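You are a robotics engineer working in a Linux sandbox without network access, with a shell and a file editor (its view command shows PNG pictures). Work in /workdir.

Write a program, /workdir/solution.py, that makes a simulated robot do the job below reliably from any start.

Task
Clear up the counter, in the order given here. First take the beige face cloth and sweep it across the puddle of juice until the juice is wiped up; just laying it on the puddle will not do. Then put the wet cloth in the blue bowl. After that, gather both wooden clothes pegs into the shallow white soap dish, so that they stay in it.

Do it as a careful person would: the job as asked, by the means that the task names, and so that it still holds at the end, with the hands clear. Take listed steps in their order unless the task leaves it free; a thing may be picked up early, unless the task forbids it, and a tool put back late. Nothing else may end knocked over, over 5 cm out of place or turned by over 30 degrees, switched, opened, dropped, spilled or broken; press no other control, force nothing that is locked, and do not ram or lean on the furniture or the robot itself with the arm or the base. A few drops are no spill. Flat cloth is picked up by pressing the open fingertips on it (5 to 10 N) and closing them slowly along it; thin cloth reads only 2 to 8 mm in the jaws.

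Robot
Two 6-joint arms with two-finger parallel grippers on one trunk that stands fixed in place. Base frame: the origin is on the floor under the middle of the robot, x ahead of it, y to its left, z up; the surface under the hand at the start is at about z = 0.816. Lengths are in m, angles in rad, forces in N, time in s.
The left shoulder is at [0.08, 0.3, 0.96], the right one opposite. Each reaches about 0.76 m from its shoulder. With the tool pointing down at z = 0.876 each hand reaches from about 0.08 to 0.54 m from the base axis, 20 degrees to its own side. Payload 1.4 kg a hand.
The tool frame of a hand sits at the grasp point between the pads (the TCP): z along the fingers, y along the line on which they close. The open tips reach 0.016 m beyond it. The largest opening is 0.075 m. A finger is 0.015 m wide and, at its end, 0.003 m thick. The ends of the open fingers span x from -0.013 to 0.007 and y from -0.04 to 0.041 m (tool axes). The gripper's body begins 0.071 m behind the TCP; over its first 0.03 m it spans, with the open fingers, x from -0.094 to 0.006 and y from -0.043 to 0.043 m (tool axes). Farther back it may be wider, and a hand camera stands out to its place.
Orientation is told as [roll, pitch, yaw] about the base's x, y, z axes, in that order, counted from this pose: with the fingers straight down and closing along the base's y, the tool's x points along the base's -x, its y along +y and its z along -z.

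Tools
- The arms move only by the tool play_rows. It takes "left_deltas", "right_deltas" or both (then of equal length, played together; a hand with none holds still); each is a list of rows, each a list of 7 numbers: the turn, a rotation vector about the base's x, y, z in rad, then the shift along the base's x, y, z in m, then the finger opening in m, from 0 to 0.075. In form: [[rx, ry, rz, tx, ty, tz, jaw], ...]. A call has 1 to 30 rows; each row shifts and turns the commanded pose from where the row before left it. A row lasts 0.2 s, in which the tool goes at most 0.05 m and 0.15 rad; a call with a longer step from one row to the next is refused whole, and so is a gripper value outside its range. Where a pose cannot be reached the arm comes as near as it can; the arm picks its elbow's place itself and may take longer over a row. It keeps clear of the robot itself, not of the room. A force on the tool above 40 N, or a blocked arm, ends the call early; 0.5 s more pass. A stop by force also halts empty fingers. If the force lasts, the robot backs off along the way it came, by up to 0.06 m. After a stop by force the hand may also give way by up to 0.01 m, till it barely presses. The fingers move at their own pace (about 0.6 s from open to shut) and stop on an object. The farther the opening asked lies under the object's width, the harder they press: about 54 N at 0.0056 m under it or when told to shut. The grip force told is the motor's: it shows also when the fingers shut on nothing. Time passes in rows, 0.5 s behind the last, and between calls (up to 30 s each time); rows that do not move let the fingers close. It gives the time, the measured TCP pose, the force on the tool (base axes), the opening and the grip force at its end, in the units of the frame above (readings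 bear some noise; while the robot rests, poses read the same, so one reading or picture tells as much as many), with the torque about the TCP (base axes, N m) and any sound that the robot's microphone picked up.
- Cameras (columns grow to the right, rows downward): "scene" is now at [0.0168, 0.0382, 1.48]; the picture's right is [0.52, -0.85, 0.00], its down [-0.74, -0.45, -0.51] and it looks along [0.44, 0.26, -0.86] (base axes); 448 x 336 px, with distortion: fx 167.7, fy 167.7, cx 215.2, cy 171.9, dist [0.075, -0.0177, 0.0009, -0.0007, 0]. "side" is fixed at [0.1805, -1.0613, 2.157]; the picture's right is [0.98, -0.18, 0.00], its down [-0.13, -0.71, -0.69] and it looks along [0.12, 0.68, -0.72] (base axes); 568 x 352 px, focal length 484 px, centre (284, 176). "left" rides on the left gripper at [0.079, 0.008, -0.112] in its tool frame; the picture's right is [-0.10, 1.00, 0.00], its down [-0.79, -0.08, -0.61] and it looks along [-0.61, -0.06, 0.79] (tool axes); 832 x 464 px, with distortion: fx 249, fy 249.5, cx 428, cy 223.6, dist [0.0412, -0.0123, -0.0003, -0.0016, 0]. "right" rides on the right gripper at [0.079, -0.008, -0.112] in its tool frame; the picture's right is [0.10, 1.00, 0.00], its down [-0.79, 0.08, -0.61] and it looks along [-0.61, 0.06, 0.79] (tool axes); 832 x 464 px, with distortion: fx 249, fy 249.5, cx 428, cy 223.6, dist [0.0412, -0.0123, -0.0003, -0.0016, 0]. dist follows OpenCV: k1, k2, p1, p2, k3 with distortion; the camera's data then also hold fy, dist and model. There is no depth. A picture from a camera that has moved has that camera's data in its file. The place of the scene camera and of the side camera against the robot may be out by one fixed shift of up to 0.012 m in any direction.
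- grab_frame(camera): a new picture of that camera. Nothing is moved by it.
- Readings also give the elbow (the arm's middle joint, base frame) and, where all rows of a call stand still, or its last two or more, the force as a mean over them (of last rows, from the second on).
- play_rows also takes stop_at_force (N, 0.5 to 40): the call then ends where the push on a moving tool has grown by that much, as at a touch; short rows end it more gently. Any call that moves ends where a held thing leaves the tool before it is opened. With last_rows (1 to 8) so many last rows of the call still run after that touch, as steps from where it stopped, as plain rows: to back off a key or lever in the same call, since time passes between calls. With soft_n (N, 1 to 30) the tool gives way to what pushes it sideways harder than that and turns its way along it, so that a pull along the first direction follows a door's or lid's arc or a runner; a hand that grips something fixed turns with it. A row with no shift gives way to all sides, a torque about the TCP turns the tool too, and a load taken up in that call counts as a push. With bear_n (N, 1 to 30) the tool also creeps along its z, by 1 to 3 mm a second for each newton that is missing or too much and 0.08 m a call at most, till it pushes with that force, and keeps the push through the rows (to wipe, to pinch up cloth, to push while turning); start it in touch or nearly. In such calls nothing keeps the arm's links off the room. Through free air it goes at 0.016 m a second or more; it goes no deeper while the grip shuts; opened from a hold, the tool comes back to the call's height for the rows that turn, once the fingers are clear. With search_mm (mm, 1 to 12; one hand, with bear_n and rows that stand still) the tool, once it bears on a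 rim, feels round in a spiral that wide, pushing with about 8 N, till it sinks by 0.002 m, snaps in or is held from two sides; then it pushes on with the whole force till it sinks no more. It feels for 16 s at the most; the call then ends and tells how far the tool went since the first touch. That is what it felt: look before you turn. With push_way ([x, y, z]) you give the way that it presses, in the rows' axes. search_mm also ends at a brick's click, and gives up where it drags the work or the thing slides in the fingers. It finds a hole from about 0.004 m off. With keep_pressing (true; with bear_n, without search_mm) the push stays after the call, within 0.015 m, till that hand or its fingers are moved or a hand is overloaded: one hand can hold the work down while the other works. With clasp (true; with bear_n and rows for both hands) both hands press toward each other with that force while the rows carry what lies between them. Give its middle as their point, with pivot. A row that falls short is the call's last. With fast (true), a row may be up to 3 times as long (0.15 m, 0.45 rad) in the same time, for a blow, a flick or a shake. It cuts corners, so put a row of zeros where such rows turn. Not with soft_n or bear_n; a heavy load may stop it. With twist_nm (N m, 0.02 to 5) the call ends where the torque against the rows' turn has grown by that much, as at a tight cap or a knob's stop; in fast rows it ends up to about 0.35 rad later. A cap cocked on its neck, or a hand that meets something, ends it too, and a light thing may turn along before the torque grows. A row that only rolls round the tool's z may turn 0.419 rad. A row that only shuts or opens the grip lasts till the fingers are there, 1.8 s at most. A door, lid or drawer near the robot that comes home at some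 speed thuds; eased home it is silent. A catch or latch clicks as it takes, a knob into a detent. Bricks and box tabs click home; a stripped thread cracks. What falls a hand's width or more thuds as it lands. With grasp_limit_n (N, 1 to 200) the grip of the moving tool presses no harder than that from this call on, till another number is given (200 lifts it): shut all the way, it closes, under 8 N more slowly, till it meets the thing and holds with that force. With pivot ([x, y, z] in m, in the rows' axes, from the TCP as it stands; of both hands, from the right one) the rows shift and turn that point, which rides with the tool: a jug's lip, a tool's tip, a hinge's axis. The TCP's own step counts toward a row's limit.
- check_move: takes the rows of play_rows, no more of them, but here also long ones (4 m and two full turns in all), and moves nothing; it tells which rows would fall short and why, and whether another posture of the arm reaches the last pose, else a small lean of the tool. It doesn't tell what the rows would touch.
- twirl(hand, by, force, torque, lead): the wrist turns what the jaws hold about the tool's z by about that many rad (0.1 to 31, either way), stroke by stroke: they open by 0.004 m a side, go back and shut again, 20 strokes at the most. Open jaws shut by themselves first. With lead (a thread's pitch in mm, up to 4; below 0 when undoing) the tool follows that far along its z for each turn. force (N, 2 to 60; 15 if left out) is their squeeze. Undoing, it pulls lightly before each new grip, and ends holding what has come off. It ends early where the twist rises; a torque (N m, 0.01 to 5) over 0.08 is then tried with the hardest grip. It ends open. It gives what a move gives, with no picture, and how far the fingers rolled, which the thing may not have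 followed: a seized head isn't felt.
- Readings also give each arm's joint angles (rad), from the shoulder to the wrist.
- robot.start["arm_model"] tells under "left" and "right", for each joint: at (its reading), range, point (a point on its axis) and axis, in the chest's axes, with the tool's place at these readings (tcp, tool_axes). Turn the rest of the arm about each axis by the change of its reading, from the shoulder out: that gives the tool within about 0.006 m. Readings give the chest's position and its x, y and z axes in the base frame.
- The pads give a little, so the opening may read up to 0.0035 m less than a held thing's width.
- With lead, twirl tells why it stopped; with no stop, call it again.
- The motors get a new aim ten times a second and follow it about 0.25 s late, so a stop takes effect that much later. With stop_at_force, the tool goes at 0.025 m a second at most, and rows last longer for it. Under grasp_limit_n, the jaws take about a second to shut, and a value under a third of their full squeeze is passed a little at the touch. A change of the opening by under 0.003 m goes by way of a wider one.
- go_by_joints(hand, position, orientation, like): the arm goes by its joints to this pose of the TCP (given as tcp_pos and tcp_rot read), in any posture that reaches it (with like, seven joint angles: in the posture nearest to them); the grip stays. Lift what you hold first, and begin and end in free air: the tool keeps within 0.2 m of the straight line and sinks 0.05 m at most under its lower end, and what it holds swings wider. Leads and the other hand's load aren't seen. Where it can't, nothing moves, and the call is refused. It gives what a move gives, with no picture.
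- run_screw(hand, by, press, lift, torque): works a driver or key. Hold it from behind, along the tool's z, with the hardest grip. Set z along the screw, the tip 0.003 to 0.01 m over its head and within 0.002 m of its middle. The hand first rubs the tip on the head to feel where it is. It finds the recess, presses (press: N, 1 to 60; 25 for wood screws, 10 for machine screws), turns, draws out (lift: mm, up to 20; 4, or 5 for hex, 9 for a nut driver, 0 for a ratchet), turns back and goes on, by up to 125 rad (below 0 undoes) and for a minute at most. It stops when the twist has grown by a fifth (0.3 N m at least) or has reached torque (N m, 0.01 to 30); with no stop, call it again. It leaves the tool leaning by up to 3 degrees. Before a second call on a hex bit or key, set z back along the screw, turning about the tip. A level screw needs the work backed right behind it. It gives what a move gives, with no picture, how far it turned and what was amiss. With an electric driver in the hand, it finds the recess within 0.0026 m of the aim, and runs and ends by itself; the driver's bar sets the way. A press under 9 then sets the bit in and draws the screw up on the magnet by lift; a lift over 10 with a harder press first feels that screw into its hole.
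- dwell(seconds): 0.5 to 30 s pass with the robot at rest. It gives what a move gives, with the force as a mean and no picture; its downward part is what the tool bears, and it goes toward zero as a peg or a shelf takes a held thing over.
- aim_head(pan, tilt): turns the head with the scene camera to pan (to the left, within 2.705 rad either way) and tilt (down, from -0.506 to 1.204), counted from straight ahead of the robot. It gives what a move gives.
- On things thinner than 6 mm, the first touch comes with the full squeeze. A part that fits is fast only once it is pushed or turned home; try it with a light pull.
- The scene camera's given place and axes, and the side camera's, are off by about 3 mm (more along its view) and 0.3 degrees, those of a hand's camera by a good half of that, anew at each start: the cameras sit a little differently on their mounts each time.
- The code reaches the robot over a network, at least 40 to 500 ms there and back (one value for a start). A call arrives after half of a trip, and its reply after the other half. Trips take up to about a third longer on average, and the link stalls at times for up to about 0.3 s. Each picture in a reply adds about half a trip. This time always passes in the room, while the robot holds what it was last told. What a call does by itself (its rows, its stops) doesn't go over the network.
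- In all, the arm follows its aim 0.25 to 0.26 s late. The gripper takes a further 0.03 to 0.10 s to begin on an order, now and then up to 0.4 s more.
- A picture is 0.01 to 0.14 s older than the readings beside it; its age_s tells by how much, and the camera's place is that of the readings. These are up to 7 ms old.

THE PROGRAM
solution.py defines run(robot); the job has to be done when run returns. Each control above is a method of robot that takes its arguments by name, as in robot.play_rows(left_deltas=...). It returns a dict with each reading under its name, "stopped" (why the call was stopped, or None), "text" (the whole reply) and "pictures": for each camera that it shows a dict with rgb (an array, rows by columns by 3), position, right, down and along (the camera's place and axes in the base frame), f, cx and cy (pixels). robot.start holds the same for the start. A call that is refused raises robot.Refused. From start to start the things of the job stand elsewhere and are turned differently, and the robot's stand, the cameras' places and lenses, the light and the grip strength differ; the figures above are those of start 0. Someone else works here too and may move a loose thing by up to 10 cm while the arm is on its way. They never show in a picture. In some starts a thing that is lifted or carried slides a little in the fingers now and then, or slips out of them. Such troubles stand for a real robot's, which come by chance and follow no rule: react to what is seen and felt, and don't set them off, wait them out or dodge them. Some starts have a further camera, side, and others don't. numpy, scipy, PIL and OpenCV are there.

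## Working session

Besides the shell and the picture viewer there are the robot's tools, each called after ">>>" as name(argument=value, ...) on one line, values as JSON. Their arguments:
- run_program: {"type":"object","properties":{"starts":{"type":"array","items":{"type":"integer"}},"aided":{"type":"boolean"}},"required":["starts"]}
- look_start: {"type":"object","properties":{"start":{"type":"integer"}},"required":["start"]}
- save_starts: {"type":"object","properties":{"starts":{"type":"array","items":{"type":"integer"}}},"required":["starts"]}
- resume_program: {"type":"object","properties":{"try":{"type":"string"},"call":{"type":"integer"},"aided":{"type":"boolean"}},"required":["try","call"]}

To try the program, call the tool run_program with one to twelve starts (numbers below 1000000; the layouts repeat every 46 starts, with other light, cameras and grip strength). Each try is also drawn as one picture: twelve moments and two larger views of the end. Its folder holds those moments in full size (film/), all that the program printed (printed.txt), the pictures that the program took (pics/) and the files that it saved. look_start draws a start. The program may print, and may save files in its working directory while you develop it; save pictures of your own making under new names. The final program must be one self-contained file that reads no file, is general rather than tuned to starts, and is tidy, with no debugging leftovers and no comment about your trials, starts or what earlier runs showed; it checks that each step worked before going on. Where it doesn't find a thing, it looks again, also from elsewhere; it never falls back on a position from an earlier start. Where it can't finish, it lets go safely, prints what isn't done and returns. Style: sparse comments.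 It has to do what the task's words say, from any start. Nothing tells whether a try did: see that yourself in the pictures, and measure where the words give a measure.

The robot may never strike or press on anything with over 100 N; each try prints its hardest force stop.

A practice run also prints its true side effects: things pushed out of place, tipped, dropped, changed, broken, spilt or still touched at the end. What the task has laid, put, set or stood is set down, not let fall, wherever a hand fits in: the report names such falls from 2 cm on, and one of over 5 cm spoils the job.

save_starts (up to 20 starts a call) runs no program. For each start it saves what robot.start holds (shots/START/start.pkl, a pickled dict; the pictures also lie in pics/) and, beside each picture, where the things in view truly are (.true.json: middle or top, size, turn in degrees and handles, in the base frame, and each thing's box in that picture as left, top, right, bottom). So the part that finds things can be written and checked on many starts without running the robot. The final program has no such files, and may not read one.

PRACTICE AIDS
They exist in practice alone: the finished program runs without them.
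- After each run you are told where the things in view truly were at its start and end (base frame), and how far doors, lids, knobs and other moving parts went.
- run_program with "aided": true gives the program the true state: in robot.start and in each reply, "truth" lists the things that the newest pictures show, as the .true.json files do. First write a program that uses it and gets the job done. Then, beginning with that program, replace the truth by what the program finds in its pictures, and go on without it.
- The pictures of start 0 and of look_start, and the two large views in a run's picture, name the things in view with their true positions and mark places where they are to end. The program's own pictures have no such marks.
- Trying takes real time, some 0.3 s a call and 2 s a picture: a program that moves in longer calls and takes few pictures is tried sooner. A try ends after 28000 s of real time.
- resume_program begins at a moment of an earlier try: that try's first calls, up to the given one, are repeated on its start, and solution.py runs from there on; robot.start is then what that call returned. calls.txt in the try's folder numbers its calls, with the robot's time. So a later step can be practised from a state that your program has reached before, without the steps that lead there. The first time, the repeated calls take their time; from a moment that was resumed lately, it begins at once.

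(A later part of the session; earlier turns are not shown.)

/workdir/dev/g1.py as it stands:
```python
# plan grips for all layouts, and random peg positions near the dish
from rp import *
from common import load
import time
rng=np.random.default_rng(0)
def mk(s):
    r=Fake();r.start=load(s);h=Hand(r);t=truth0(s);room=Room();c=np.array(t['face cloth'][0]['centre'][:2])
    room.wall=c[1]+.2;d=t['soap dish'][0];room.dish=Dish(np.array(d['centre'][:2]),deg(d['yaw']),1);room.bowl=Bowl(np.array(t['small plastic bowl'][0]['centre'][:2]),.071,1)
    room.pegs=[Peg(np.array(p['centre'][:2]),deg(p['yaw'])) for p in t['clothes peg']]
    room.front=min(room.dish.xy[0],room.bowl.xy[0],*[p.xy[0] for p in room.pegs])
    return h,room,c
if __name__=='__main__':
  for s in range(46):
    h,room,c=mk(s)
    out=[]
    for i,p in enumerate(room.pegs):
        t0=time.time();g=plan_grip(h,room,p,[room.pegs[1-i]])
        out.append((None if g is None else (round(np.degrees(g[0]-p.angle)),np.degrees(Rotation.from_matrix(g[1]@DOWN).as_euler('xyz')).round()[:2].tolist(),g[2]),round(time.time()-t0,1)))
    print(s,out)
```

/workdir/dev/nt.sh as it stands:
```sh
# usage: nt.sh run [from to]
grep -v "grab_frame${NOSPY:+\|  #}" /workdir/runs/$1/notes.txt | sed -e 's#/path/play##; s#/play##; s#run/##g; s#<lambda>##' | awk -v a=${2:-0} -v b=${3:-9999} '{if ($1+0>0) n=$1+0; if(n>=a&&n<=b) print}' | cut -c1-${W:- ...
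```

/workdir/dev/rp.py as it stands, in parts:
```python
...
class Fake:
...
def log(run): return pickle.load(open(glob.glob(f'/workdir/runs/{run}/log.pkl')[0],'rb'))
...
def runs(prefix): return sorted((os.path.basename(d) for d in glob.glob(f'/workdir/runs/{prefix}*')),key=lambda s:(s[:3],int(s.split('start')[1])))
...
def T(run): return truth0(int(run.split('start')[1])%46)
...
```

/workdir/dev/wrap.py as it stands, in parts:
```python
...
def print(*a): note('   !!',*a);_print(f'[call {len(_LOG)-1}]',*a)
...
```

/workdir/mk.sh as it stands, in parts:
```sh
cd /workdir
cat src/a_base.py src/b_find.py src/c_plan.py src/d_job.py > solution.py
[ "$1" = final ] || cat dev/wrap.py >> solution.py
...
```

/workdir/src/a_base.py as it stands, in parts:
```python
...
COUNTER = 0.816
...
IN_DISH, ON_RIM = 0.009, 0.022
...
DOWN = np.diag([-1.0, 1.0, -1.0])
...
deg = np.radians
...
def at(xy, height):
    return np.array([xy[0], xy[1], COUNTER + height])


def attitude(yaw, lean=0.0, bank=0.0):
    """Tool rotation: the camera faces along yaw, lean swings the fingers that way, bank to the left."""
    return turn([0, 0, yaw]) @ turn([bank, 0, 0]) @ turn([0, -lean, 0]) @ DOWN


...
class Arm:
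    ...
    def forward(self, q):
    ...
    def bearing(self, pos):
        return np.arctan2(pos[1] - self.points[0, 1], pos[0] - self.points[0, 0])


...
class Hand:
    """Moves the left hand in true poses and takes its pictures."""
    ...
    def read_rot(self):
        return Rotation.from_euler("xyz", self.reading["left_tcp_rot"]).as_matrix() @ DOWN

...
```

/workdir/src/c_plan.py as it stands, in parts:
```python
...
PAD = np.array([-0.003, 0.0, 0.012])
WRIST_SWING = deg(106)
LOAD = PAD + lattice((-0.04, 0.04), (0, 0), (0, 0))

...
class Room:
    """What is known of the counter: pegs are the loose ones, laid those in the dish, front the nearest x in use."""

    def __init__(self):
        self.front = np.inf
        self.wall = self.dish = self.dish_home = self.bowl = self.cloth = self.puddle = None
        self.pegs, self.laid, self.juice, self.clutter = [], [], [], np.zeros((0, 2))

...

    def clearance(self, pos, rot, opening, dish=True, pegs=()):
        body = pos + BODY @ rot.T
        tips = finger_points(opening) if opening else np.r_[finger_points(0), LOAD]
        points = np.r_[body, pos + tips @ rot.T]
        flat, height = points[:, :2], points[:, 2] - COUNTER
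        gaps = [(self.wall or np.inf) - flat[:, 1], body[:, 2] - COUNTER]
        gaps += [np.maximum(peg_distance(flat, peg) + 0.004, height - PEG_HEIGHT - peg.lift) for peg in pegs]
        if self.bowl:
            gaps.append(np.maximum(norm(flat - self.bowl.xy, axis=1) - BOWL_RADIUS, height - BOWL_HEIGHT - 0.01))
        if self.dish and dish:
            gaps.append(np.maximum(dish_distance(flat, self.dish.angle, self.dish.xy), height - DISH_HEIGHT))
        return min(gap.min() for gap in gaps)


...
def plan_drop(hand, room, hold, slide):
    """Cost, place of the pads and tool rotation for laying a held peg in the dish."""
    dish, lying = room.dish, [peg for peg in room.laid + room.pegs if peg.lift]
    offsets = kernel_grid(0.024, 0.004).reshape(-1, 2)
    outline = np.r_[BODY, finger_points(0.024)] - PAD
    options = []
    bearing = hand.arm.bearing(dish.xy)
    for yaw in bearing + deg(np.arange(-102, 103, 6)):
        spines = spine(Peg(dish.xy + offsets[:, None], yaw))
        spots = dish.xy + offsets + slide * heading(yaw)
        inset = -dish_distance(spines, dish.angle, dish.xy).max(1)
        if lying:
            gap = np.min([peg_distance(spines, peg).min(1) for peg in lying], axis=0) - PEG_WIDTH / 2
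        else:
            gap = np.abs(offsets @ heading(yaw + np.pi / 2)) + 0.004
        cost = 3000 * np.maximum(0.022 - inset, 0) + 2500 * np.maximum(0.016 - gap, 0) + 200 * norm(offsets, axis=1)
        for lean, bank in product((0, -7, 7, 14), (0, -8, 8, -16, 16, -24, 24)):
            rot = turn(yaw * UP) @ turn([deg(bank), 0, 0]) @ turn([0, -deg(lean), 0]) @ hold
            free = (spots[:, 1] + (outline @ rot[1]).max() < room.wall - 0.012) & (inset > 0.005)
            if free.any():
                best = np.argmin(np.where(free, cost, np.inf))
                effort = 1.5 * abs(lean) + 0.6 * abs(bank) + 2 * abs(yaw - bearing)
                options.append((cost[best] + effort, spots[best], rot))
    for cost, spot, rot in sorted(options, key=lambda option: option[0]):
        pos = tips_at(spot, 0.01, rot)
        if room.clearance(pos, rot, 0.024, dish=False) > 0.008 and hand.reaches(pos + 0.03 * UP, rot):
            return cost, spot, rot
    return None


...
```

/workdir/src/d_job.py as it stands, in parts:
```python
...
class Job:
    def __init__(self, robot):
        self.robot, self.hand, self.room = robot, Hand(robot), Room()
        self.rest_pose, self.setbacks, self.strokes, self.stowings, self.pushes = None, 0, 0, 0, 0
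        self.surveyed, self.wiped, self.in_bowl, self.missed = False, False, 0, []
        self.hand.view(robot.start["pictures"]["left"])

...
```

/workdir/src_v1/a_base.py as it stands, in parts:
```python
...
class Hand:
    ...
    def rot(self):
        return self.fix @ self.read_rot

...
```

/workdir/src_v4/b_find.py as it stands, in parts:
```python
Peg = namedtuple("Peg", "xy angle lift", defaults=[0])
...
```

>>> run_program(starts=[1046,1047,1036,1037,1039,1043,1041,1045], aided=true)

```text
start 1046: the program ran to its end; ended at 263 s after 112 calls; force stops 0; side effects: none; picture: runs/027_start1046/film.png
truly, at the start (base frame, m): face cloth middle [0.765, 0.328, 0.82]; small plastic bowl middle [0.487, -0.036, 0.852], turned 52.0 degrees; clothes peg middle [0.527, 0.322, 0.821], turned -10.0 degrees; soap dish middle [0.553, 0.413, 0.828], turned -94.0 degrees; clothes peg middle [0.423, 0.283, 0.821], turned 11.0 degrees; top towel drawer middle [0.593, 0.244, 0.657], slid to 0.0 (shut 0.0, open 0.4); nail brush middle [0.73, 0.13, 0.833], turned -5.0 degrees; sponge middle [0.73, 0.02, 0.832]; left cupboard door middle [0.409, -0.241, 0.443], turned to 0.0 degrees (shut 0.0, open 95.0)
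truly, at the end (base frame, m): face cloth middle [0.482, -0.047, 0.85]; small plastic bowl middle [0.487, -0.036, 0.852], turned 52.0 degrees; clothes peg middle [0.497, 0.422, 0.83], turned 63.0 degrees; soap dish middle [0.482, 0.425, 0.828], turned -101.0 degrees; clothes peg middle [0.465, 0.429, 0.83], turned 70.0 degrees; nail brush middle [0.73, 0.13, 0.833], turned -5.0 degrees; left cupboard door middle [0.409, -0.241, 0.443], turned to 0.0 degrees (shut 0.0, open 95.0)
truly, parts that move: top towel drawer slides from 0 (shut) to 400 (open) mm: 0 at the start, 0 to 0 on the way, 0 at the end; left cupboard door turns from 0 (shut) to 95 (open) degrees: 0 at the start, 0 to 0 on the way, 0 at the end; shower gel bottle flip lid turns from 0 (shut) to 150 (open) degrees: -0 at the start, -0 to -0 on the way, -0 at the end; second towel drawer slides from 0 (shut) to 400 (open) mm: 0 at the start, 0 to 0 on the way, 0 at the end; conditioner bottle flip lid turns from 0 (shut) to 150 (open) degrees: -0 at the start, -0 to -0 on the way, -0 at the end; cream cleaner flip lid turns from 0 (shut) to 150 (open) degrees: -0 at the start, -0 to -0 on the way, -0 at the end; spray bottle trigger turns from 0 (shut) to 20 (open) degrees: -0 at the start, -0 to -0 on the way, -0 at the end

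start 1047: the program ran to its end; ended at 291 s after 116 calls; force stops 0; side effects: none; picture: runs/027_start1047/film.png
truly, at the start (base frame, m): face cloth middle [0.765, 0.328, 0.82]; small plastic bowl middle [0.483, 0.013, 0.852], turned -108.0 degrees; clothes peg middle [0.462, 0.195, 0.821], turned 69.0 degrees; soap dish middle [0.548, 0.46, 0.828], turned 43.0 degrees; clothes peg middle [0.419, 0.287, 0.821], turned -107.0 degrees; top towel drawer middle [0.593, 0.244, 0.657], slid to 0.0 (shut 0.0, open 0.4); nail brush middle [0.73, 0.13, 0.833], turned -5.0 degrees; sponge middle [0.73, 0.02, 0.832]; left cupboard door middle [0.409, -0.241, 0.443], turned to 0.0 degrees (shut 0.0, open 95.0)
truly, at the end (base frame, m): face cloth middle [0.482, 0.008, 0.848]; small plastic bowl middle [0.483, 0.013, 0.852], turned -108.0 degrees; clothes peg middle [0.525, 0.452, 0.83], turned -149.0 degrees; soap dish middle [0.521, 0.462, 0.828], turned 44.0 degrees; clothes peg middle [0.512, 0.486, 0.83], turned -145.0 degrees; nail brush middle [0.73, 0.13, 0.833], turned -5.0 degrees; left cupboard door middle [0.409, -0.241, 0.443], turned to 0.0 degrees (shut 0.0, open 95.0)
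truly, parts that move: top towel drawer slides from 0 (shut) to 400 (open) mm: 0 at the start, 0 to 0 on the way, 0 at the end; left cupboard door turns from 0 (shut) to 95 (open) degrees: 0 at the start, 0 to 0 on the way, 0 at the end; shower gel bottle flip lid turns from 0 (shut) to 150 (open) degrees: -0 at the start, -0 to -0 on the way, -0 at the end; second towel drawer slides from 0 (shut) to 400 (open) mm: 0 at the start, 0 to 0 on the way, 0 at the end; conditioner bottle flip lid turns from 0 (shut) to 150 (open) degrees: -0 at the start, -0 to -0 on the way, -0 at the end; cream cleaner flip lid turns from 0 (shut) to 150 (open) degrees: -0 at the start, -0 to -0 on the way, -0 at the end

start 1036: the program ran to its end; ended at 296 s after 115 calls; force stops 0; side effects: none; picture: runs/027_start1036/film.png
truly, at the start (base frame, m): face cloth middle [0.765, 0.328, 0.82]; small plastic bowl middle [0.56, 0.033, 0.852], turned 77.0 degrees; clothes peg middle [0.468, 0.274, 0.821], turned 102.0 degrees; soap dish middle [0.562, 0.418, 0.828], turned 94.0 degrees; clothes peg middle [0.397, 0.139, 0.821], turned -82.0 degrees; top towel drawer middle [0.593, 0.244, 0.657], slid to 0.0 (shut 0.0, open 0.4); nail brush middle [0.73, 0.13, 0.833], turned -5.0 degrees; sponge middle [0.73, 0.02, 0.832]; left cupboard door middle [0.409, -0.241, 0.443], turned to 0.0 degrees (shut 0.0, open 95.0)
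truly, at the end (base frame, m): face cloth middle [0.563, 0.014, 0.855]; small plastic bowl middle [0.56, 0.033, 0.852], turned 77.0 degrees; clothes peg middle [0.594, 0.42, 0.829], turned -87.0 degrees; soap dish middle [0.57, 0.418, 0.828], turned 94.0 degrees; clothes peg middle [0.559, 0.415, 0.83], turned 91.0 degrees; nail brush middle [0.73, 0.13, 0.833], turned -5.0 degrees; left cupboard door middle [0.409, -0.241, 0.443], turned to 0.0 degrees (shut 0.0, open 95.0)
truly, parts that move: top towel drawer slides from 0 (shut) to 400 (open) mm: 0 at the start, 0 to 0 on the way, 0 at the end; left cupboard door turns from 0 (shut) to 95 (open) degrees: 0 at the start, 0 to 0 on the way, 0 at the end; shower gel bottle flip lid turns from 0 (shut) to 150 (open) degrees: -0 at the start, -0 to -0 on the way, -0 at the end; conditioner bottle flip lid turns from 0 (shut) to 150 (open) degrees: -0 at the start, -0 to -0 on the way, -0 at the end; cream cleaner flip lid turns from 0 (shut) to 150 (open) degrees: -0 at the start, -0 to -0 on the way, -0 at the end; second towel drawer slides from 0 (shut) to 400 (open) mm: 0 at the start, 0 to 0 on the way, 0 at the end
[call 67] Setback: a move was cut short (stopped in row 3 (left hand): the arm was blocked; the commanded pose is now the measured one)

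start 1037: the program ran to its end; ended at 299 s after 115 calls; force stops 0; side effects: none; picture: runs/027_start1037/film.png
truly, at the start (base frame, m): face cloth middle [0.715, 0.328, 0.82]; small plastic bowl middle [0.44, 0.02, 0.852], turned 89.0 degrees; clothes peg middle [0.434, 0.305, 0.821], turned 1.0 degrees; soap dish middle [0.495, 0.429, 0.828], turned -19.0 degrees; clothes peg middle [0.381, 0.201, 0.821], turned -38.0 degrees; top towel drawer middle [0.543, 0.244, 0.657], slid to 0.0 (shut 0.0, open 0.4); nail brush middle [0.68, 0.13, 0.833], turned -5.0 degrees; sponge middle [0.68, 0.02, 0.832]; left cupboard door middle [0.359, -0.241, 0.443], turned to 0.0 degrees (shut 0.0, open 95.0)
truly, at the end (base frame, m): face cloth middle [0.438, 0.022, 0.849]; small plastic bowl middle [0.44, 0.02, 0.852], turned 89.0 degrees; clothes peg middle [0.496, 0.481, 0.83], turned -6.0 degrees; soap dish middle [0.5, 0.457, 0.828], turned -19.0 degrees; clothes peg middle [0.501, 0.451, 0.83], turned -4.0 degrees; nail brush middle [0.68, 0.13, 0.833], turned -5.0 degrees; sponge middle [0.68, 0.02, 0.832]; left cupboard door middle [0.359, -0.241, 0.443], turned to 0.0 degrees (shut 0.0, open 95.0)
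truly, parts that move: top towel drawer slides from 0 (shut) to 400 (open) mm: 0 at the start, 0 to 0 on the way, 0 at the end; left cupboard door turns from 0 (shut) to 95 (open) degrees: 0 at the start, 0 to 0 on the way, 0 at the end; shower gel bottle flip lid turns from 0 (shut) to 150 (open) degrees: -0 at the start, -0 to -0 on the way, -0 at the end; conditioner bottle flip lid turns from 0 (shut) to 150 (open) degrees: -0 at the start, -0 to -0 on the way, -0 at the end; cream cleaner flip lid turns from 0 (shut) to 150 (open) degrees: -0 at the start, -0 to -0 on the way, -0 at the end; second towel drawer slides from 0 (shut) to 400 (open) mm: 0 at the start, 0 to 0 on the way, 0 at the end; spray bottle trigger turns from 0 (shut) to 20 (open) degrees: -0 at the start, -0 to -0 on the way, -0 at the end

start 1039: the program ran to its end; ended at 369 s after 140 calls; force stops 0; side effects: none; picture: runs/027_start1039/film.png
truly, at the start (base frame, m): face cloth middle [0.765, 0.328, 0.82]; small plastic bowl middle [0.508, 0.039, 0.852], turned 76.0 degrees; clothes peg middle [0.471, 0.26, 0.821], turned 102.0 degrees; soap dish middle [0.505, 0.395, 0.828], turned -86.0 degrees; clothes peg middle [0.405, 0.219, 0.821], turned 153.0 degrees; top towel drawer middle [0.593, 0.244, 0.657], slid to 0.0 (shut 0.0, open 0.4); nail brush middle [0.73, 0.13, 0.833], turned -5.0 degrees; sponge middle [0.73, 0.02, 0.832]; left cupboard door middle [0.409, -0.241, 0.443], turned to 0.0 degrees (shut 0.0, open 95.0)
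truly, at the end (base frame, m): face cloth middle [0.498, 0.033, 0.848]; small plastic bowl middle [0.508, 0.039, 0.852], turned 76.0 degrees; clothes peg middle [0.485, 0.415, 0.83], turned -98.0 degrees; soap dish middle [0.493, 0.406, 0.828], turned -82.0 degrees; clothes peg middle [0.513, 0.404, 0.83], turned -94.0 degrees; nail brush middle [0.73, 0.13, 0.833], turned -5.0 degrees; left cupboard door middle [0.409, -0.241, 0.443], turned to 0.0 degrees (shut 0.0, open 95.0)
truly, parts that move: top towel drawer slides from 0 (shut) to 400 (open) mm: 0 at the start, 0 to 0 on the way, 0 at the end; left cupboard door turns from 0 (shut) to 95 (open) degrees: 0 at the start, 0 to 0 on the way, 0 at the end; shower gel bottle flip lid turns from 0 (shut) to 150 (open) degrees: -0 at the start, -0 to -0 on the way, -0 at the end; conditioner bottle flip lid turns from 0 (shut) to 150 (open) degrees: -0 at the start, -0 to -0 on the way, -0 at the end; cream cleaner flip lid turns from 0 (shut) to 150 (open) degrees: -0 at the start, -0 to -0 on the way, -0 at the end; second towel drawer slides from 0 (shut) to 400 (open) mm: 0 at the start, 0 to 0 on the way, 0 at the end; spray bottle trigger turns from 0 (shut) to 20 (open) degrees: -0 at the start, -0 to -0 on the way, -0 at the end

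start 1043: the program ran to its end; ended at 347 s after 120 calls; force stops 0; side effects: none; picture: runs/027_start1043/film.png
truly, at the start (base frame, m): face cloth middle [0.765, 0.378, 0.82]; small plastic bowl middle [0.509, 0.035, 0.852], turned -3.0 degrees; clothes peg middle [0.387, 0.355, 0.821], turned 95.0 degrees; soap dish middle [0.573, 0.427, 0.828], turned 106.0 degrees; clothes peg middle [0.498, 0.157, 0.821], turned 162.0 degrees; top towel drawer middle [0.593, 0.294, 0.657], slid to 0.0 (shut 0.0, open 0.4); nail brush middle [0.73, 0.18, 0.833], turned -5.0 degrees; sponge middle [0.73, 0.07, 0.832]
truly, at the end (base frame, m): face cloth middle [0.496, 0.034, 0.85]; small plastic bowl middle [0.509, 0.035, 0.852], turned -3.0 degrees; clothes peg middle [0.589, 0.429, 0.83], turned 92.0 degrees; soap dish middle [0.601, 0.433, 0.828], turned 105.0 degrees; clothes peg middle [0.62, 0.436, 0.83], turned -88.0 degrees; nail brush middle [0.73, 0.18, 0.833], turned -5.0 degrees; sponge middle [0.73, 0.07, 0.832]
truly, parts that move: top towel drawer slides from 0 (shut) to 400 (open) mm: 0 at the start, 0 to 0 on the way, 0 at the end; shower gel bottle flip lid turns from 0 (shut) to 150 (open) degrees: -0 at the start, -0 to -0 on the way, -0 at the end; cream cleaner flip lid turns from 0 (shut) to 150 (open) degrees: -0 at the start, -0 to -0 on the way, -0 at the end; conditioner bottle flip lid turns from 0 (shut) to 150 (open) degrees: -0 at the start, -0 to -0 on the way, -0 at the end; second towel drawer slides from 0 (shut) to 400 (open) mm: 0 at the start, 0 to 0 on the way, 0 at the end; spray bottle trigger turns from 0 (shut) to 20 (open) degrees: -0 at the start, -0 to -0 on the way, -0 at the end
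[call 96] Setback: the peg is not seen where it was

start 1041: the program ran to its end; ended at 340 s after 134 calls; force stops 0; side effects: none; picture: runs/027_start1041/film.png
truly, at the start (base frame, m): face cloth middle [0.765, 0.328, 0.82]; small plastic bowl middle [0.529, -0.053, 0.852], turned -150.0 degrees; clothes peg middle [0.397, 0.27, 0.821], turned 87.0 degrees; soap dish middle [0.44, 0.408, 0.828], turned -39.0 degrees; clothes peg middle [0.446, 0.176, 0.821], turned -94.0 degrees; top towel drawer middle [0.593, 0.244, 0.657], slid to 0.0 (shut 0.0, open 0.4); nail brush middle [0.73, 0.13, 0.833], turned -5.0 degrees; sponge middle [0.73, 0.02, 0.832]; left cupboard door middle [0.409, -0.241, 0.443], turned to 0.0 degrees (shut 0.0, open 95.0)
truly, at the end (base frame, m): face cloth middle [0.528, -0.052, 0.848]; small plastic bowl middle [0.529, -0.053, 0.852], turned -150.0 degrees; clothes peg middle [0.444, 0.451, 0.83], turned 159.0 degrees; soap dish middle [0.433, 0.437, 0.828], turned -39.0 degrees; clothes peg middle [0.43, 0.431, 0.83], turned -22.0 degrees; nail brush middle [0.73, 0.13, 0.833], turned -5.0 degrees; left cupboard door middle [0.409, -0.241, 0.443], turned to 0.0 degrees (shut 0.0, open 95.0)
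truly, parts that move: top towel drawer slides from 0 (shut) to 400 (open) mm: 0 at the start, 0 to 0 on the way, 0 at the end; left cupboard door turns from 0 (shut) to 95 (open) degrees: 0 at the start, 0 to 0 on the way, 0 at the end; shower gel bottle flip lid turns from 0 (shut) to 150 (open) degrees: -0 at the start, -0 to -0 on the way, -0 at the end; conditioner bottle flip lid turns from 0 (shut) to 150 (open) degrees: -0 at the start, -0 to -0 on the way, -0 at the end; cream cleaner flip lid turns from 0 (shut) to 150 (open) degrees: -0 at the start, -0 to -0 on the way, -0 at the end; second towel drawer slides from 0 (shut) to 400 (open) mm: 0 at the start, 0 to 0 on the way, 0 at the end
[call 49] Setback: the fingers did not shut on the peg alone

start 1045: the program ran to its end; ended at 380 s after 140 calls; force stops 0; side effects: none; picture: runs/027_start1045/film.png
truly, at the start (base frame, m): face cloth middle [0.715, 0.328, 0.82]; small plastic bowl middle [0.52, 0.05, 0.852], turned -90.0 degrees; clothes peg middle [0.364, 0.348, 0.821], turned -61.0 degrees; soap dish middle [0.509, 0.39, 0.828], turned 2.0 degrees; clothes peg middle [0.4, 0.065, 0.821], turned 70.0 degrees; top towel drawer middle [0.543, 0.244, 0.657], slid to 0.0 (shut 0.0, open 0.4); nail brush middle [0.68, 0.13, 0.833], turned -5.0 degrees; sponge middle [0.68, 0.02, 0.832]; left cupboard door middle [0.359, -0.241, 0.443], turned to 0.0 degrees (shut 0.0, open 95.0)
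truly, at the end (base frame, m): face cloth middle [0.524, 0.056, 0.849]; small plastic bowl middle [0.52, 0.05, 0.852], turned -90.0 degrees; clothes peg middle [0.481, 0.415, 0.83], turned 10.0 degrees; soap dish middle [0.486, 0.405, 0.828], turned 1.0 degrees; clothes peg middle [0.491, 0.389, 0.83], turned -173.0 degrees; nail brush middle [0.68, 0.13, 0.833], turned -5.0 degrees; sponge middle [0.68, 0.02, 0.832]; left cupboard door middle [0.359, -0.241, 0.443], turned to 0.0 degrees (shut 0.0, open 95.0)
truly, parts that move: top towel drawer slides from 0 (shut) to 400 (open) mm: 0 at the start, 0 to 0 on the way, 0 at the end; left cupboard door turns from 0 (shut) to 95 (open) degrees: 0 at the start, 0 to 0 on the way, 0 at the end; shower gel bottle flip lid turns from 0 (shut) to 150 (open) degrees: -0 at the start, -0 to -0 on the way, -0 at the end; conditioner bottle flip lid turns from 0 (shut) to 150 (open) degrees: -0 at the start, -0 to -0 on the way, -0 at the end; second towel drawer slides from 0 (shut) to 400 (open) mm: 0 at the start, 0 to 0 on the way, 0 at the end; cream cleaner flip lid turns from 0 (shut) to 150 (open) degrees: -0 at the start, -0 to -0 on the way, -0 at the end; spray bottle trigger turns from 0 (shut) to 20 (open) degrees: -0 at the start, -0 to -0 on the way, -0 at the end
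[call 47] Setback: the peg is not seen where it was
[call 114] Setback: the peg is not seen where it was
```

```bash
cd /workdir && for s in 1046 1047 1036 1037 1039 1043 1041 1045; do echo "== $s"; grep "= survey\|!!\|# plan_" runs/027_start$s/notes.txt | sed -e 's/= survey in_bowl [^ ]* wiped [^ ]*//; s/bowl \[[^]]*\]//' | tail -n +2 | cut -c1-170; done; W=230 NOSPY=1 sh dev/nt.sh 027_start1036 62 70
```

```text
== 1046
    dish [0.548, 0.414, 1.466, 0.785]  loose [[0.525, 0.324, 2.97, 0.0], [0.424, 0.288, -2.904, 0.0]] laid []
   !! HOOK staged hug
    dish [0.48, 0.424, 1.396, 0.828]  loose [[0.541, 0.341, 2.927, 0.0], [0.424, 0.287, -2.91, 0.0]] laid []
    dish [0.48, 0.424, 1.396, 0.807]  loose [[0.424, 0.287, -2.909, 0.0]] laid [[0.497, 0.424, 1.095, 0.009]]
    dish [0.48, 0.424, 1.396, 0.82]  loose [] laid [[0.497, 0.425, 1.09, 0.009], [0.466, 0.431, 1.209, 0.009]]
== 1047
    dish [0.542, 0.458, 0.768, 0.781]  loose [[0.458, 0.198, 1.204, 0.0], [0.414, 0.289, 1.271, 0.0]] laid []
    dish [0.544, 0.462, 0.698, 0.798]  loose [[0.415, 0.287, 1.266, 0.0]] laid [[0.547, 0.451, -2.607, 0.009]]
   !! HOOK staged hug
    dish [0.542, 0.462, 0.698, 0.755]  loose [[0.574, 0.414, -2.522, 0.0]] laid [[0.546, 0.451, -2.612, 0.009]]
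   # plan_draw [0.506, 0.462, 0.506, 0.462, 0.471, 0.462, 0.009]
    dish [0.518, 0.464, 0.768, 0.794]  loose [[0.574, 0.416, -2.52, 0.0]] laid [[0.522, 0.454, -2.598, 0.009]]
    dish [0.516, 0.462, 0.768, 0.768]  loose [] laid [[0.508, 0.486, -2.513, 0.009], [0.52, 0.452, -2.591, 0.009]]
== 1036
    dish [0.568, 0.416, 1.676, 0.74]  loose [[0.471, 0.272, 1.767, 0.0], [0.4, 0.134, 1.717, 0.0]] laid []
   !! HOOK staged hug
   !! Setback: a move was cut short (stopped in row 3 (left hand): the arm was blocked; the commanded pose is now the measured one)
    dish [0.576, 0.416, 1.676, 0.722]  loose [[0.512, 0.398, 1.585, 0.0], [0.4, 0.133, 1.707, 0.0]] laid []
    dish [0.576, 0.416, 1.676, 0.771]  loose [[0.511, 0.397, 1.582, 0.0]] laid [[0.565, 0.412, 1.564, 0.009]]
    dish [0.57, 0.416, 1.536, 0.739]  loose [] laid [[0.565, 0.415, 1.466, 0.009], [0.595, 0.412, 1.571, 0.009]]
== 1037
    dish [0.496, 0.43, 2.793, 0.781]  loose [[0.382, 0.204, 2.477, 0.0], [0.436, 0.309, -3.121, 0.0]] laid []
   !! HOOK staged hug
    dish [0.496, 0.432, 2.793, 0.793]  loose [[0.48, 0.388, 2.76, 0.0], [0.375, 0.347, -2.739, 0.0]] laid []
   # plan_draw [0.502, 0.455, 0.502, 0.455, 0.511, 0.489, 0.009]
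    dish [0.5, 0.458, 2.793, 0.787]  loose [[0.48, 0.388, 2.76, 0.0], [0.375, 0.346, -2.742, 0.0]] laid []
    dish [0.5, 0.456, 2.793, 0.815]  loose [[0.375, 0.345, -2.741, 0.0]] laid [[0.502, 0.452, 3.086, 0.009]]
    dish [0.502, 0.458, 2.793, 0.796]  loose [] laid [[0.501, 0.479, 2.932, 0.009], [0.503, 0.452, 3.037, 0.009]]
== 1039
    dish [0.508, 0.398, 1.676, 0.734]  loose [[0.46, 0.262, 1.812, 0.0], [0.404, 0.222, 2.679, 0.0]] laid []
    dish [0.508, 0.396, 1.676, 0.764]  loose [[0.404, 0.221, 2.675, 0.0]] laid [[0.5, 0.405, 1.36, 0.009]]
   !! HOOK staged hug
    dish [0.508, 0.396, 1.676, 0.763]  loose [[0.521, 0.323, -3.031, 0.0]] laid [[0.5, 0.405, 1.361, 0.009]]
   # plan_draw [0.486, 0.434, 0.486, 0.434, 0.474, 0.456, 0.009]
    dish [0.502, 0.404, 1.676, 0.776]  loose [[0.521, 0.323, -3.04, 0.0]] laid [[0.493, 0.412, 1.386, 0.009]]
   # plan_draw [0.475, 0.431, 0.475, 0.431, 0.457, 0.449, 0.009]
    dish [0.496, 0.408, 1.745, 0.779]  loose [[0.521, 0.323, -3.04, 0.0]] laid [[0.487, 0.416, 1.433, 0.009]]
    dish [0.496, 0.408, 1.745, 0.76]  loose [] laid [[0.516, 0.405, 1.485, 0.009], [0.488, 0.416, 1.426, 0.009]]
== 1043
    dish [0.572, 0.43, 1.885, 0.733]  loose [[0.387, 0.361, 1.648, 0.0], [0.494, 0.162, 2.827, 0.0]] laid []
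    dish [0.574, 0.43, 1.815, 0.759]  loose [[0.493, 0.161, 2.816, 0.0]] laid [[0.565, 0.428, 1.59, 0.009]]
   !! HOOK staged hug
    dish [0.578, 0.432, 1.815, 0.731]  loose [[0.533, 0.42, 1.85, 0.0]] laid [[0.568, 0.429, 1.577, 0.009]]
   # plan_draw [0.601, 0.438, 0.601, 0.438, 0.635, 0.447, 0.009]
    dish [0.602, 0.436, 1.815, 0.732]  loose [[0.532, 0.419, 1.842, 0.0]] laid [[0.591, 0.434, 1.581, 0.009]]
   !! Setback: the peg is not seen where it was
    dish [0.602, 0.436, 1.815, 0.737]  loose [[0.533, 0.419, 1.845, 0.0]] laid [[0.591, 0.434, 1.585, 0.009]]
    dish [0.596, 0.434, 1.745, 0.676]  loose [] laid [[0.593, 0.434, 1.571, 0.009], [0.619, 0.432, 1.676, 0.009]]
== 1041
    dish [0.44, 0.41, 2.443, 0.761]  loose [[0.446, 0.178, 1.511, 0.0], [0.398, 0.273, 1.519, 0.0]] laid []
   !! Setback: the fingers did not shut on the peg alone
    dish [0.44, 0.41, 2.443, 0.771]  loose [[0.398, 0.274, 1.521, 0.0], [0.507, 0.244, 1.6, 0.0]] laid []
   !! HOOK staged hug
    dish [0.44, 0.41, 2.443, 0.719]  loose [[0.398, 0.272, 1.511, 0.0], [0.498, 0.368, 0.83, 0.0]] laid []
   # plan_draw [0.43, 0.449, 0.43, 0.449, 0.421, 0.482, 0.009]
    dish [0.434, 0.436, 2.443, 0.796]  loose [[0.398, 0.271, 1.513, 0.0], [0.495, 0.369, 0.816, 0.0]] laid []
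    dish [0.434, 0.438, 2.443, 0.799]  loose [[0.398, 0.271, 1.515, 0.0]] laid [[0.432, 0.431, 2.77, 0.009]]
    dish [0.434, 0.438, 2.443, 0.765]  loose [] laid [[0.434, 0.433, 2.827, 0.009], [0.441, 0.453, 2.827, 0.009]]
== 1045
    dish [0.504, 0.388, 0.0, 0.758]  loose [[0.397, 0.063, 1.217, 0.0], [0.359, 0.348, 2.089, 0.0]] laid []
   !! Setback: the peg is not seen where it was
    dish [0.504, 0.39, 0.0, 0.752]  loose [[0.397, 0.063, 1.214, 0.0], [0.359, 0.348, 2.086, 0.0]] laid []
    dish [0.506, 0.392, 0.0, 0.77]  loose [[0.397, 0.061, 1.207, 0.0]] laid [[0.501, 0.403, -2.94, 0.009]]
   !! HOOK staged hug
    dish [0.504, 0.392, 0.0, 0.769]  loose [[0.505, 0.336, 3.11, 0.0]] laid [[0.501, 0.404, -2.941, 0.009]]
   # plan_draw [0.466, 0.414, 0.466, 0.414, 0.436, 0.432, 0.009]
    dish [0.484, 0.404, 0.0, 0.774]  loose [[0.506, 0.335, 3.104, 0.0]] laid [[0.479, 0.415, -2.954, 0.009]]
   !! Setback: the peg is not seen where it was
    dish [0.482, 0.404, 0.0, 0.781]  loose [[0.506, 0.335, 3.1, 0.0]] laid [[0.478, 0.416, -2.955, 0.009]]
    dish [0.484, 0.404, 0.0, 0.773]  loose [] laid [[0.479, 0.415, -2.956, 0.009], [0.486, 0.388, -3.013, 0.009]]
62 169.7 touch_down/press/shift [0.4813, 0.4059, 0.8311] [-3.  8. 97.] F [0.3, -0.1, 8.1] jaw 0.0042 0.1 ['the left forearm leant on something, up to 8 N']
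63 170.5 move_peg/_hl/shift [0.4808, 0.4057, 0.8315] [-3.  8. 97.] F [-1.3, -2.0, 4.2] jaw 0.004 0.1 ['the left forearm leant on something, up to 8 N']
64 172.7 move_peg/_hl/shift [0.496, 0.4024, 0.8306] [ 2.  9. 98.] F [-11.7, -6.3, 3.0] jaw 0.004 0.1 ['the left forearm leant on something, up to 20 N']
65 173.8 move_peg/_hl/shift [0.495, 0.4028, 0.8313] [ 0.  9. 97.] F [4.6, 0.2, 5.6] jaw 0.004 0.0 ['the left forearm leant on something, up to 11 N']
66 175.6 move_peg/_hl/shift [0.4866, 0.3995, 0.8533] [ 3. 10. 98.] F [-3.6, -3.9, -4.0] jaw 0.0046 0.1 ['the left forearm leant on something, up to 6 N']
   !! HOOK staged hug
67 177.1 look_from/travel/follow [0.486, 0.3979, 0.8696] [ 4. 10. 98.] F [0.9, 0.0, 0.5] jaw 0.0046 0.1 ['the left forearm leant on something, up to 15 N', 'stops so far: 1', 'stopped in row 3 (left hand): the arm was blocked; the
   !! Setback: a move was cut short (stopped in row 3 (left hand): the arm was blocked; the commanded pose is now the measured one)
68 178.1 work/let_go/set_jaw [0.4864, 0.3978, 0.8696] [ 3. 10. 98.] F [1.5, -0.1, -0.3] jaw 0.0194 0.0 ['stops so far: 1']
69 180.3 let_go/move/follow [0.4873, 0.3987, 0.9503] [-4.  9. 97.] F [8.4, 3.8, 1.5] jaw 0.0194 0.1 ['stops so far: 1']
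70 185.1 look_from/travel/follow [0.3247, 0.2196, 1.039] [ -2. -14.   4.] F [4.3, -0.2, 2.5] jaw 0.0194 0.0 ['stops so far: 1']
```

```bash
cd /workdir && grep -h -o "\['[^]]*\]$" runs/02[3-7]*/notes.txt runs/017*/notes.txt | sed 's/[0-9.]\+/N/g' | sort | uniq -c | sort -rn | head; grep "leant\|brush\|touch[e ]" runs/02[3-7]*/notes.txt runs/017*/notes.txt | grep -v "touch_down.*[0-9] *$" | sed -e 's#runs/##; s#/notes.txt##; s#/play##' | cut -c1-230 | head -30; cd dev; python3 - <<'E'
from rp import *
L=log('027_start1036');r=Fake();r.start=L[0][2];h=Hand(r)
print(r.start['arm_model']['left'])
for c in (58,59,60,61,62,64,67,69):
    rep=L[c][2]
    if 'left_tcp_pos' in rep:
        q=np.array(rep['left_joint angles'])[h.arm.joints];p=h.arm.forward(q)
        print(c,q,p[2][2:].round(3).tolist(),'leant' in rep['text'])
E
```

```text
     38 ['stops so far: N']
     17 ['the left forearm leant on something, up to N N']
      1 ['the left forearm leant on something, up to N N', 'stops so far: N', 'stopped in row N (left hand): the arm was blocked; the commanded pose is now the measured one']
      1 ['stopped in row N (left hand): the held thing left the tool; the commanded pose is now the measured one']
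027_start1036:50 155.2 _hl/travel/follow [0.5061, 0.4039, 0.8796] [-1.  9. 98.] F [6.1, 1.2, 0.7] jaw 0.0111 57.4 ['the left forearm leant on something, up to 6 N']
027_start1036:51 156.5 approach/move/follow [0.5076, 0.4059, 0.8559] [-2.  8. 97.] F [7.3, 0.0, 2.2] jaw 0.0111 56.7 ['the left forearm leant on something, up to 9 N']
027_start1036:52 157.3 touch_down/approach/shift [0.5059, 0.4065, 0.8511] [-2.  8. 97.] F [8.2, -1.2, 1.4] jaw 0.0111 57.2 ['the left forearm leant on something, up to 9 N']
027_start1036:53 158.2 touch_down/approach/shift [0.5053, 0.4067, 0.8499] [-2.  8. 97.] F [6.6, -0.6, 0.8] jaw 0.0111 57.2 ['the left forearm leant on something, up to 6 N']
027_start1036:54 159.6 touch_down/press/shift [0.5061, 0.4078, 0.8376] [-3.  8. 97.] F [5.4, -2.8, 1.9] jaw 0.0111 56.8 ['the left forearm leant on something, up to 10 N']
027_start1036:55 160.8 move_peg/_hl/set_jaw [0.5043, 0.4069, 0.8378] [-3.  8. 96.] F [-0.8, -5.3, 2.7] jaw 0.0301 0.0 ['the left forearm leant on something, up to 7 N']
027_start1036:56 162.7 move_peg/_hl/shift [0.4845, 0.3998, 0.8634] [ 3. 10. 98.] F [-6.6, -6.6, -3.0] jaw 0.0301 0.0 ['the left forearm leant on something, up to 11 N']
027_start1036:57 163.9 move_peg/_hl/set_jaw [0.4848, 0.4001, 0.864] [ 3. 10. 98.] F [4.3, -2.4, -1.2] jaw 0.0042 0.2 ['the left forearm leant on something, up to 9 N']
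027_start1036:58 165.0 _hl/move/follow [0.4793, 0.402, 0.8797] [-1.  9. 98.] F [8.3, 3.1, 0.8] jaw 0.0042 0.1 ['the left forearm leant on something, up to 8 N']
027_start1036:59 166.3 approach/move/follow [0.4855, 0.4053, 0.8656] [-3.  8. 97.] F [2.6, -1.9, 3.4] jaw 0.0042 0.1 ['the left forearm leant on something, up to 7 N']
027_start1036:60 167.4 touch_down/approach/shift [0.4801, 0.4053, 0.8492] [-3.  8. 97.] F [4.3, -2.1, 2.2] jaw 0.0042 0.0 ['the left forearm leant on something, up to 6 N']
027_start1036:61 168.8 touch_down/press/shift [0.4812, 0.4059, 0.8327] [-3.  8. 97.] F [0.4, -2.6, 3.8] jaw 0.0042 0.0 ['the left forearm leant on something, up to 14 N']
027_start1036:62 169.7 touch_down/press/shift [0.4813, 0.4059, 0.8311] [-3.  8. 97.] F [0.3, -0.1, 8.1] jaw 0.0042 0.1 ['the left forearm leant on something, up to 8 N']
027_start1036:63 170.5 move_peg/_hl/shift [0.4808, 0.4057, 0.8315] [-3.  8. 97.] F [-1.3, -2.0, 4.2] jaw 0.004 0.1 ['the left forearm leant on something, up to 8 N']
027_start1036:64 172.7 move_peg/_hl/shift [0.496, 0.4024, 0.8306] [ 2.  9. 98.] F [-11.7, -6.3, 3.0] jaw 0.004 0.1 ['the left forearm leant on something, up to 20 N']
027_start1036:65 173.8 move_peg/_hl/shift [0.495, 0.4028, 0.8313] [ 0.  9. 97.] F [4.6, 0.2, 5.6] jaw 0.004 0.0 ['the left forearm leant on something, up to 11 N']
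027_start1036:66 175.6 move_peg/_hl/shift [0.4866, 0.3995, 0.8533] [ 3. 10. 98.] F [-3.6, -3.9, -4.0] jaw 0.0046 0.1 ['the left forearm leant on something, up to 6 N']
027_start1036:67 177.1 look_from/travel/follow [0.486, 0.3979, 0.8696] [ 4. 10. 98.] F [0.9, 0.0, 0.5] jaw 0.0046 0.1 ['the left forearm leant on something, up to 15 N', 'stops so far: 1', 'stopped in row 3 (left hand): the arm wa
{'at': [0.00384, 0.46548, 0.0, 1.627, 1.04353, 1.57743, -0.00489], 'range': [[-2.58309, 3.01942], [-1.53589, 2.05949], [0.0, 0.0], [0.03491, 3.05433], [-1.53589, 1.53589], [0.03491, 3.10669], [-2.05949, 2.05949]], 'point': [[0.06, 0.3, -0.0409], [0.08, 0.2999, 0.0], [0.08, 0.2999, 0.0], [0.1985, 0.2994, 0.2359], [0.4408, 0.2985, 0.1658], [0.4807, 0.2984, 0.092], [0.4414, 0.2988, 0.0565]], 'axis': [[0.0, 0.0, -1.0], [0.0039, 1.0, 0.0], [0.0, 0.0, 0.0], [0.0039, 1.0, 0.0], [0.0039, 1.0, 0.0], [1.0, -0.0039, 0.0055], [-0.0056, -0.0066, 1.0]], 'slides': [False, False, False, False, False, False, False], 'tcp': [0.3982, 0.3, -0.0747], 'tool_axes': [[-0.9999, 0.0088, -0.0055], [0.0087, 0.9999, 0.0067], [0.0056, 0.0066, -1.0]]}
58 [-0.394  0.733  1.257  1.183  1.421  1.309] [[0.241, 0.375, 1.156], [0.471, 0.471, 1.111], [0.505, 0.485, 1.036], [0.469, 0.465, 1.002]] True
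59 [-0.396  0.737  1.307  1.089  1.419  1.306] [[0.242, 0.376, 1.155], [0.468, 0.471, 1.097], [0.505, 0.486, 1.024], [0.471, 0.466, 0.988]] True
60 [-0.4    0.737  1.375  1.025  1.422  1.3  ] [[0.242, 0.377, 1.155], [0.464, 0.471, 1.081], [0.5, 0.486, 1.007], [0.466, 0.466, 0.972]] True
61 [-0.401  0.75   1.415  0.956  1.421  1.3  ] [[0.244, 0.378, 1.153], [0.462, 0.47, 1.066], [0.499, 0.486, 0.992], [0.466, 0.466, 0.957]] True
62 [-0.401  0.754  1.417  0.951  1.421  1.3  ] [[0.245, 0.378, 1.152], [0.462, 0.47, 1.064], [0.5, 0.486, 0.99], [0.466, 0.466, 0.955]] True
64 [-0.379  0.904  1.154  1.162  1.428  1.316] [[0.271, 0.384, 1.123], [0.498, 0.475, 1.062], [0.53, 0.487, 0.985], [0.492, 0.467, 0.953]] True
67 [-0.379  0.846  1.107  1.293  1.421  1.314] [[0.262, 0.38, 1.135], [0.494, 0.473, 1.099], [0.523, 0.484, 1.022], [0.485, 0.464, 0.991]] True
69 [-0.386  0.686  1.058  1.374  1.405  1.309] [[0.233, 0.37, 1.164], [0.466, 0.465, 1.181], [0.505, 0.481, 1.108], [0.471, 0.461, 1.072]] False
```

```bash
cd /workdir/dev && cat > t42.py <<'E'
from rp import *
rows=[]
for r in runs('017')+runs('02'):
    try: L=log(r)
    except Exception: continue
    f=Fake();f.start=L[0][2];h=Hand(f);wall=T(r)['face cloth'][0]['centre'][1]+.2
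    best=(9,)
    for c,(n,k,rep) in enumerate(L):
        if 'left_tcp_pos' not in rep: continue
        h.reading=rep;W=h.pos+h.read_rot@[-0.043,0,-0.167]
        g=wall-(W[1]+.075*np.sin(h.arm.bearing(W)))-.033
        if 'leant' in rep['text']: rows.append((round(g,3),r,c,'LEANT'))
        else: best=min(best,(round(g,3),r,c,round(np.degrees(h.arm.bearing(W))),np.degrees(rep['left_tcp_rot']).round().tolist()))
    rows.append(best)
rows.sort(key=lambda x:x[0])
print([x[0] for x in rows if x[3]=='LEANT'])
for x in [x for x in rows if x[3]!='LEANT'][:14]: print(x)
E
python3 t42.py; python3 g1.py > /tmp/g1_before.txt; grep -c None /tmp/g1_before.txt
```

```text
[np.float64(-0.005), np.float64(-0.004), np.float64(-0.004), np.float64(-0.004), np.float64(-0.004), np.float64(-0.004), np.float64(-0.004), np.float64(-0.004), np.float64(-0.004), np.float64(-0.004), np.float64(-0.004), np.float64(-0.004), np.float64(-0.004), np.float64(-0.004), np.float64(-0.004), np.float64(-0.003), np.float64(-0.003), np.float64(-0.002), np.float64(0.346)]
(np.float64(-0.007), '021_start59', 138, 23, [1.0, -5.0, 6.0])
(np.float64(-0.002), '027_start1036', 68, 22, [3.0, 10.0, 98.0])
(np.float64(0.0), '020_start55', 103, 26, [-3.0, 2.0, 88.0])
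(np.float64(0.002), '024_start1021', 63, 26, [4.0, -7.0, 89.0])
(np.float64(0.002), '025_start1033', 47, 22, [-3.0, 1.0, 87.0])
(np.float64(0.007), '017_start69', 61, 20, [-2.0, -4.0, 19.0])
(np.float64(0.007), '025_start1035', 52, 20, [-2.0, -4.0, 19.0])
(np.float64(0.01), '024_start1016', 59, 14, [1.0, -12.0, 9.0])
(np.float64(0.013), '022_start58', 93, 26, [-1.0, -18.0, 92.0])
(np.float64(0.014), '025_start1034', 68, 19, [2.0, -0.0, 84.0])
(np.float64(0.014), '026_start1044', 56, 15, [-1.0, 1.0, 22.0])
(np.float64(0.015), '017_start67', 53, 20, [-3.0, 0.0, 86.0])
(np.float64(0.016), '023_start274', 64, 21, [14.0, -31.0, -22.0])
(np.float64(0.017), '017_start72', 67, 20, [4.0, -3.0, 4.0])
0
```

```bash
cd /workdir && grep "leant" runs/02[0-2]*/notes.txt | sed -e 's#runs/##; s#/notes.txt##; s#/play##' | cut -c1-260; python3 - <<'E'
def sub(f,a,b):
    s=open(f).read(); assert s.count(a)==1,(f,a,s.count(a)); open(f,'w').write(s.replace(a,b))
P='src/c_plan.py'
sub(P,'''WRIST_SWING = deg(106)
''','''WRIST, WRIST_SWING = np.array([-0.043, 0.0, -0.167]), deg(106)
''')
sub(P,'''    def __init__(self):
        self.front = np.inf
''','''    def __init__(self, arm):
        self.arm, self.front = arm, np.inf
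''')
sub(P,'''    def clearance(self, pos, rot, opening, dish=True, pegs=()):
''','''    def wrist_side(self, pos, rot):
        """The greatest y of the wrist's motor, which stands out in line with the forearm."""
        wrist = pos + rot @ WRIST
        return wrist[1] + 0.075 * np.sin(self.arm.bearing(wrist)) + 0.029

    def clearance(self, pos, rot, opening, dish=True, pegs=()):
''')
sub(P,'''        gaps = [(self.wall or np.inf) - flat[:, 1], body[:, 2] - COUNTER]
''','''        gaps = [(self.wall or np.inf) - np.r_[flat[:, 1], self.wrist_side(pos, rot)], body[:, 2] - COUNTER]
''')
sub(P,'''            free = (spots[:, 1] + (outline @ rot[1]).max() < room.wall - 0.012) & (inset > 0.005)
''','''            bulk = max((outline @ rot[1]).max(), room.wrist_side(at(dish.xy, 0) - rot @ PAD, rot) - dish.xy[1])
            free = (spots[:, 1] + bulk < room.wall - 0.012) & (inset > 0.005)
''')
sub('src/d_job.py','''        self.robot, self.hand, self.room = robot, Hand(robot), Room()
''','''        self.robot, self.hand = robot, Hand(robot)
        self.room = Room(self.hand.arm)
''')
sub('dev/g1.py','room=Room()','room=Room(h.arm)')
E
cd dev; python3 g1.py > /tmp/g1_after.txt; grep -c None /tmp/g1_after.txt; diff <(sed 's/, [0-9.]*)/)/g' /tmp/g1_before.txt) <(sed 's/, [0-9.]*)/)/g' /tmp/g1_after.txt) | head -20
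cat > g5.py <<'E'
from g1 import *
for s in range(46):
    h,room,c=mk(s);room.pegs=[]
    hold=attitude(0);a=plan_drop(h,room,hold,0)
    yaw=np.arctan2(*(a[2]@DOWN)[1::-1,0]);room.laid=[Peg(a[1],yaw,IN_DISH)]
    b=plan_drop(h,room,hold,0)
    print(s,round(a[0]),b and round(b[0]),end=' | ')
E
python3 g5.py
```

```text
020_start55:105 234.9 look_from/travel/follow [0.3208, 0.2191, 1.0412] [-0. -8.  0.] F [5.4, -1.0, 3.6] jaw 0.0107 50.1 ['the left forearm leant on something, up to 4 N']
0
0 17 55 | 1 5 7 | 2 10 14 | 3 14 25 | 4 8 14 | 5 2 3 | 6 5 15 | 7 15 28 | 8 5 8 | 9 15 18 | 10 3 8 | 11 30 62 | 12 24 53 | 13 15 16 | 14 3 3 | 15 6 26 | 16 20 48 | 17 5 20 | 18 5 11 | 19 4 9 | 20 13 40 | 21 4 20 | 22 5 12 | 23 3 3 | 24 6 13 | 25 3 13 | 26 3 13 | 27 5 12 | 28 13 20 | 29 4 7 | 30 4 10 | 31 10 20 | 32 3 7 | 33 3 3 | 34 5 11 | 35 28 49 | 36 4 15 | 37 5 27 | 38 33 72 | 39 4 10 | 40 13 28 | 41 5 9 | 42 3 11 | 43 27 61 | 44 4 10 | 45 4 10 | 
```

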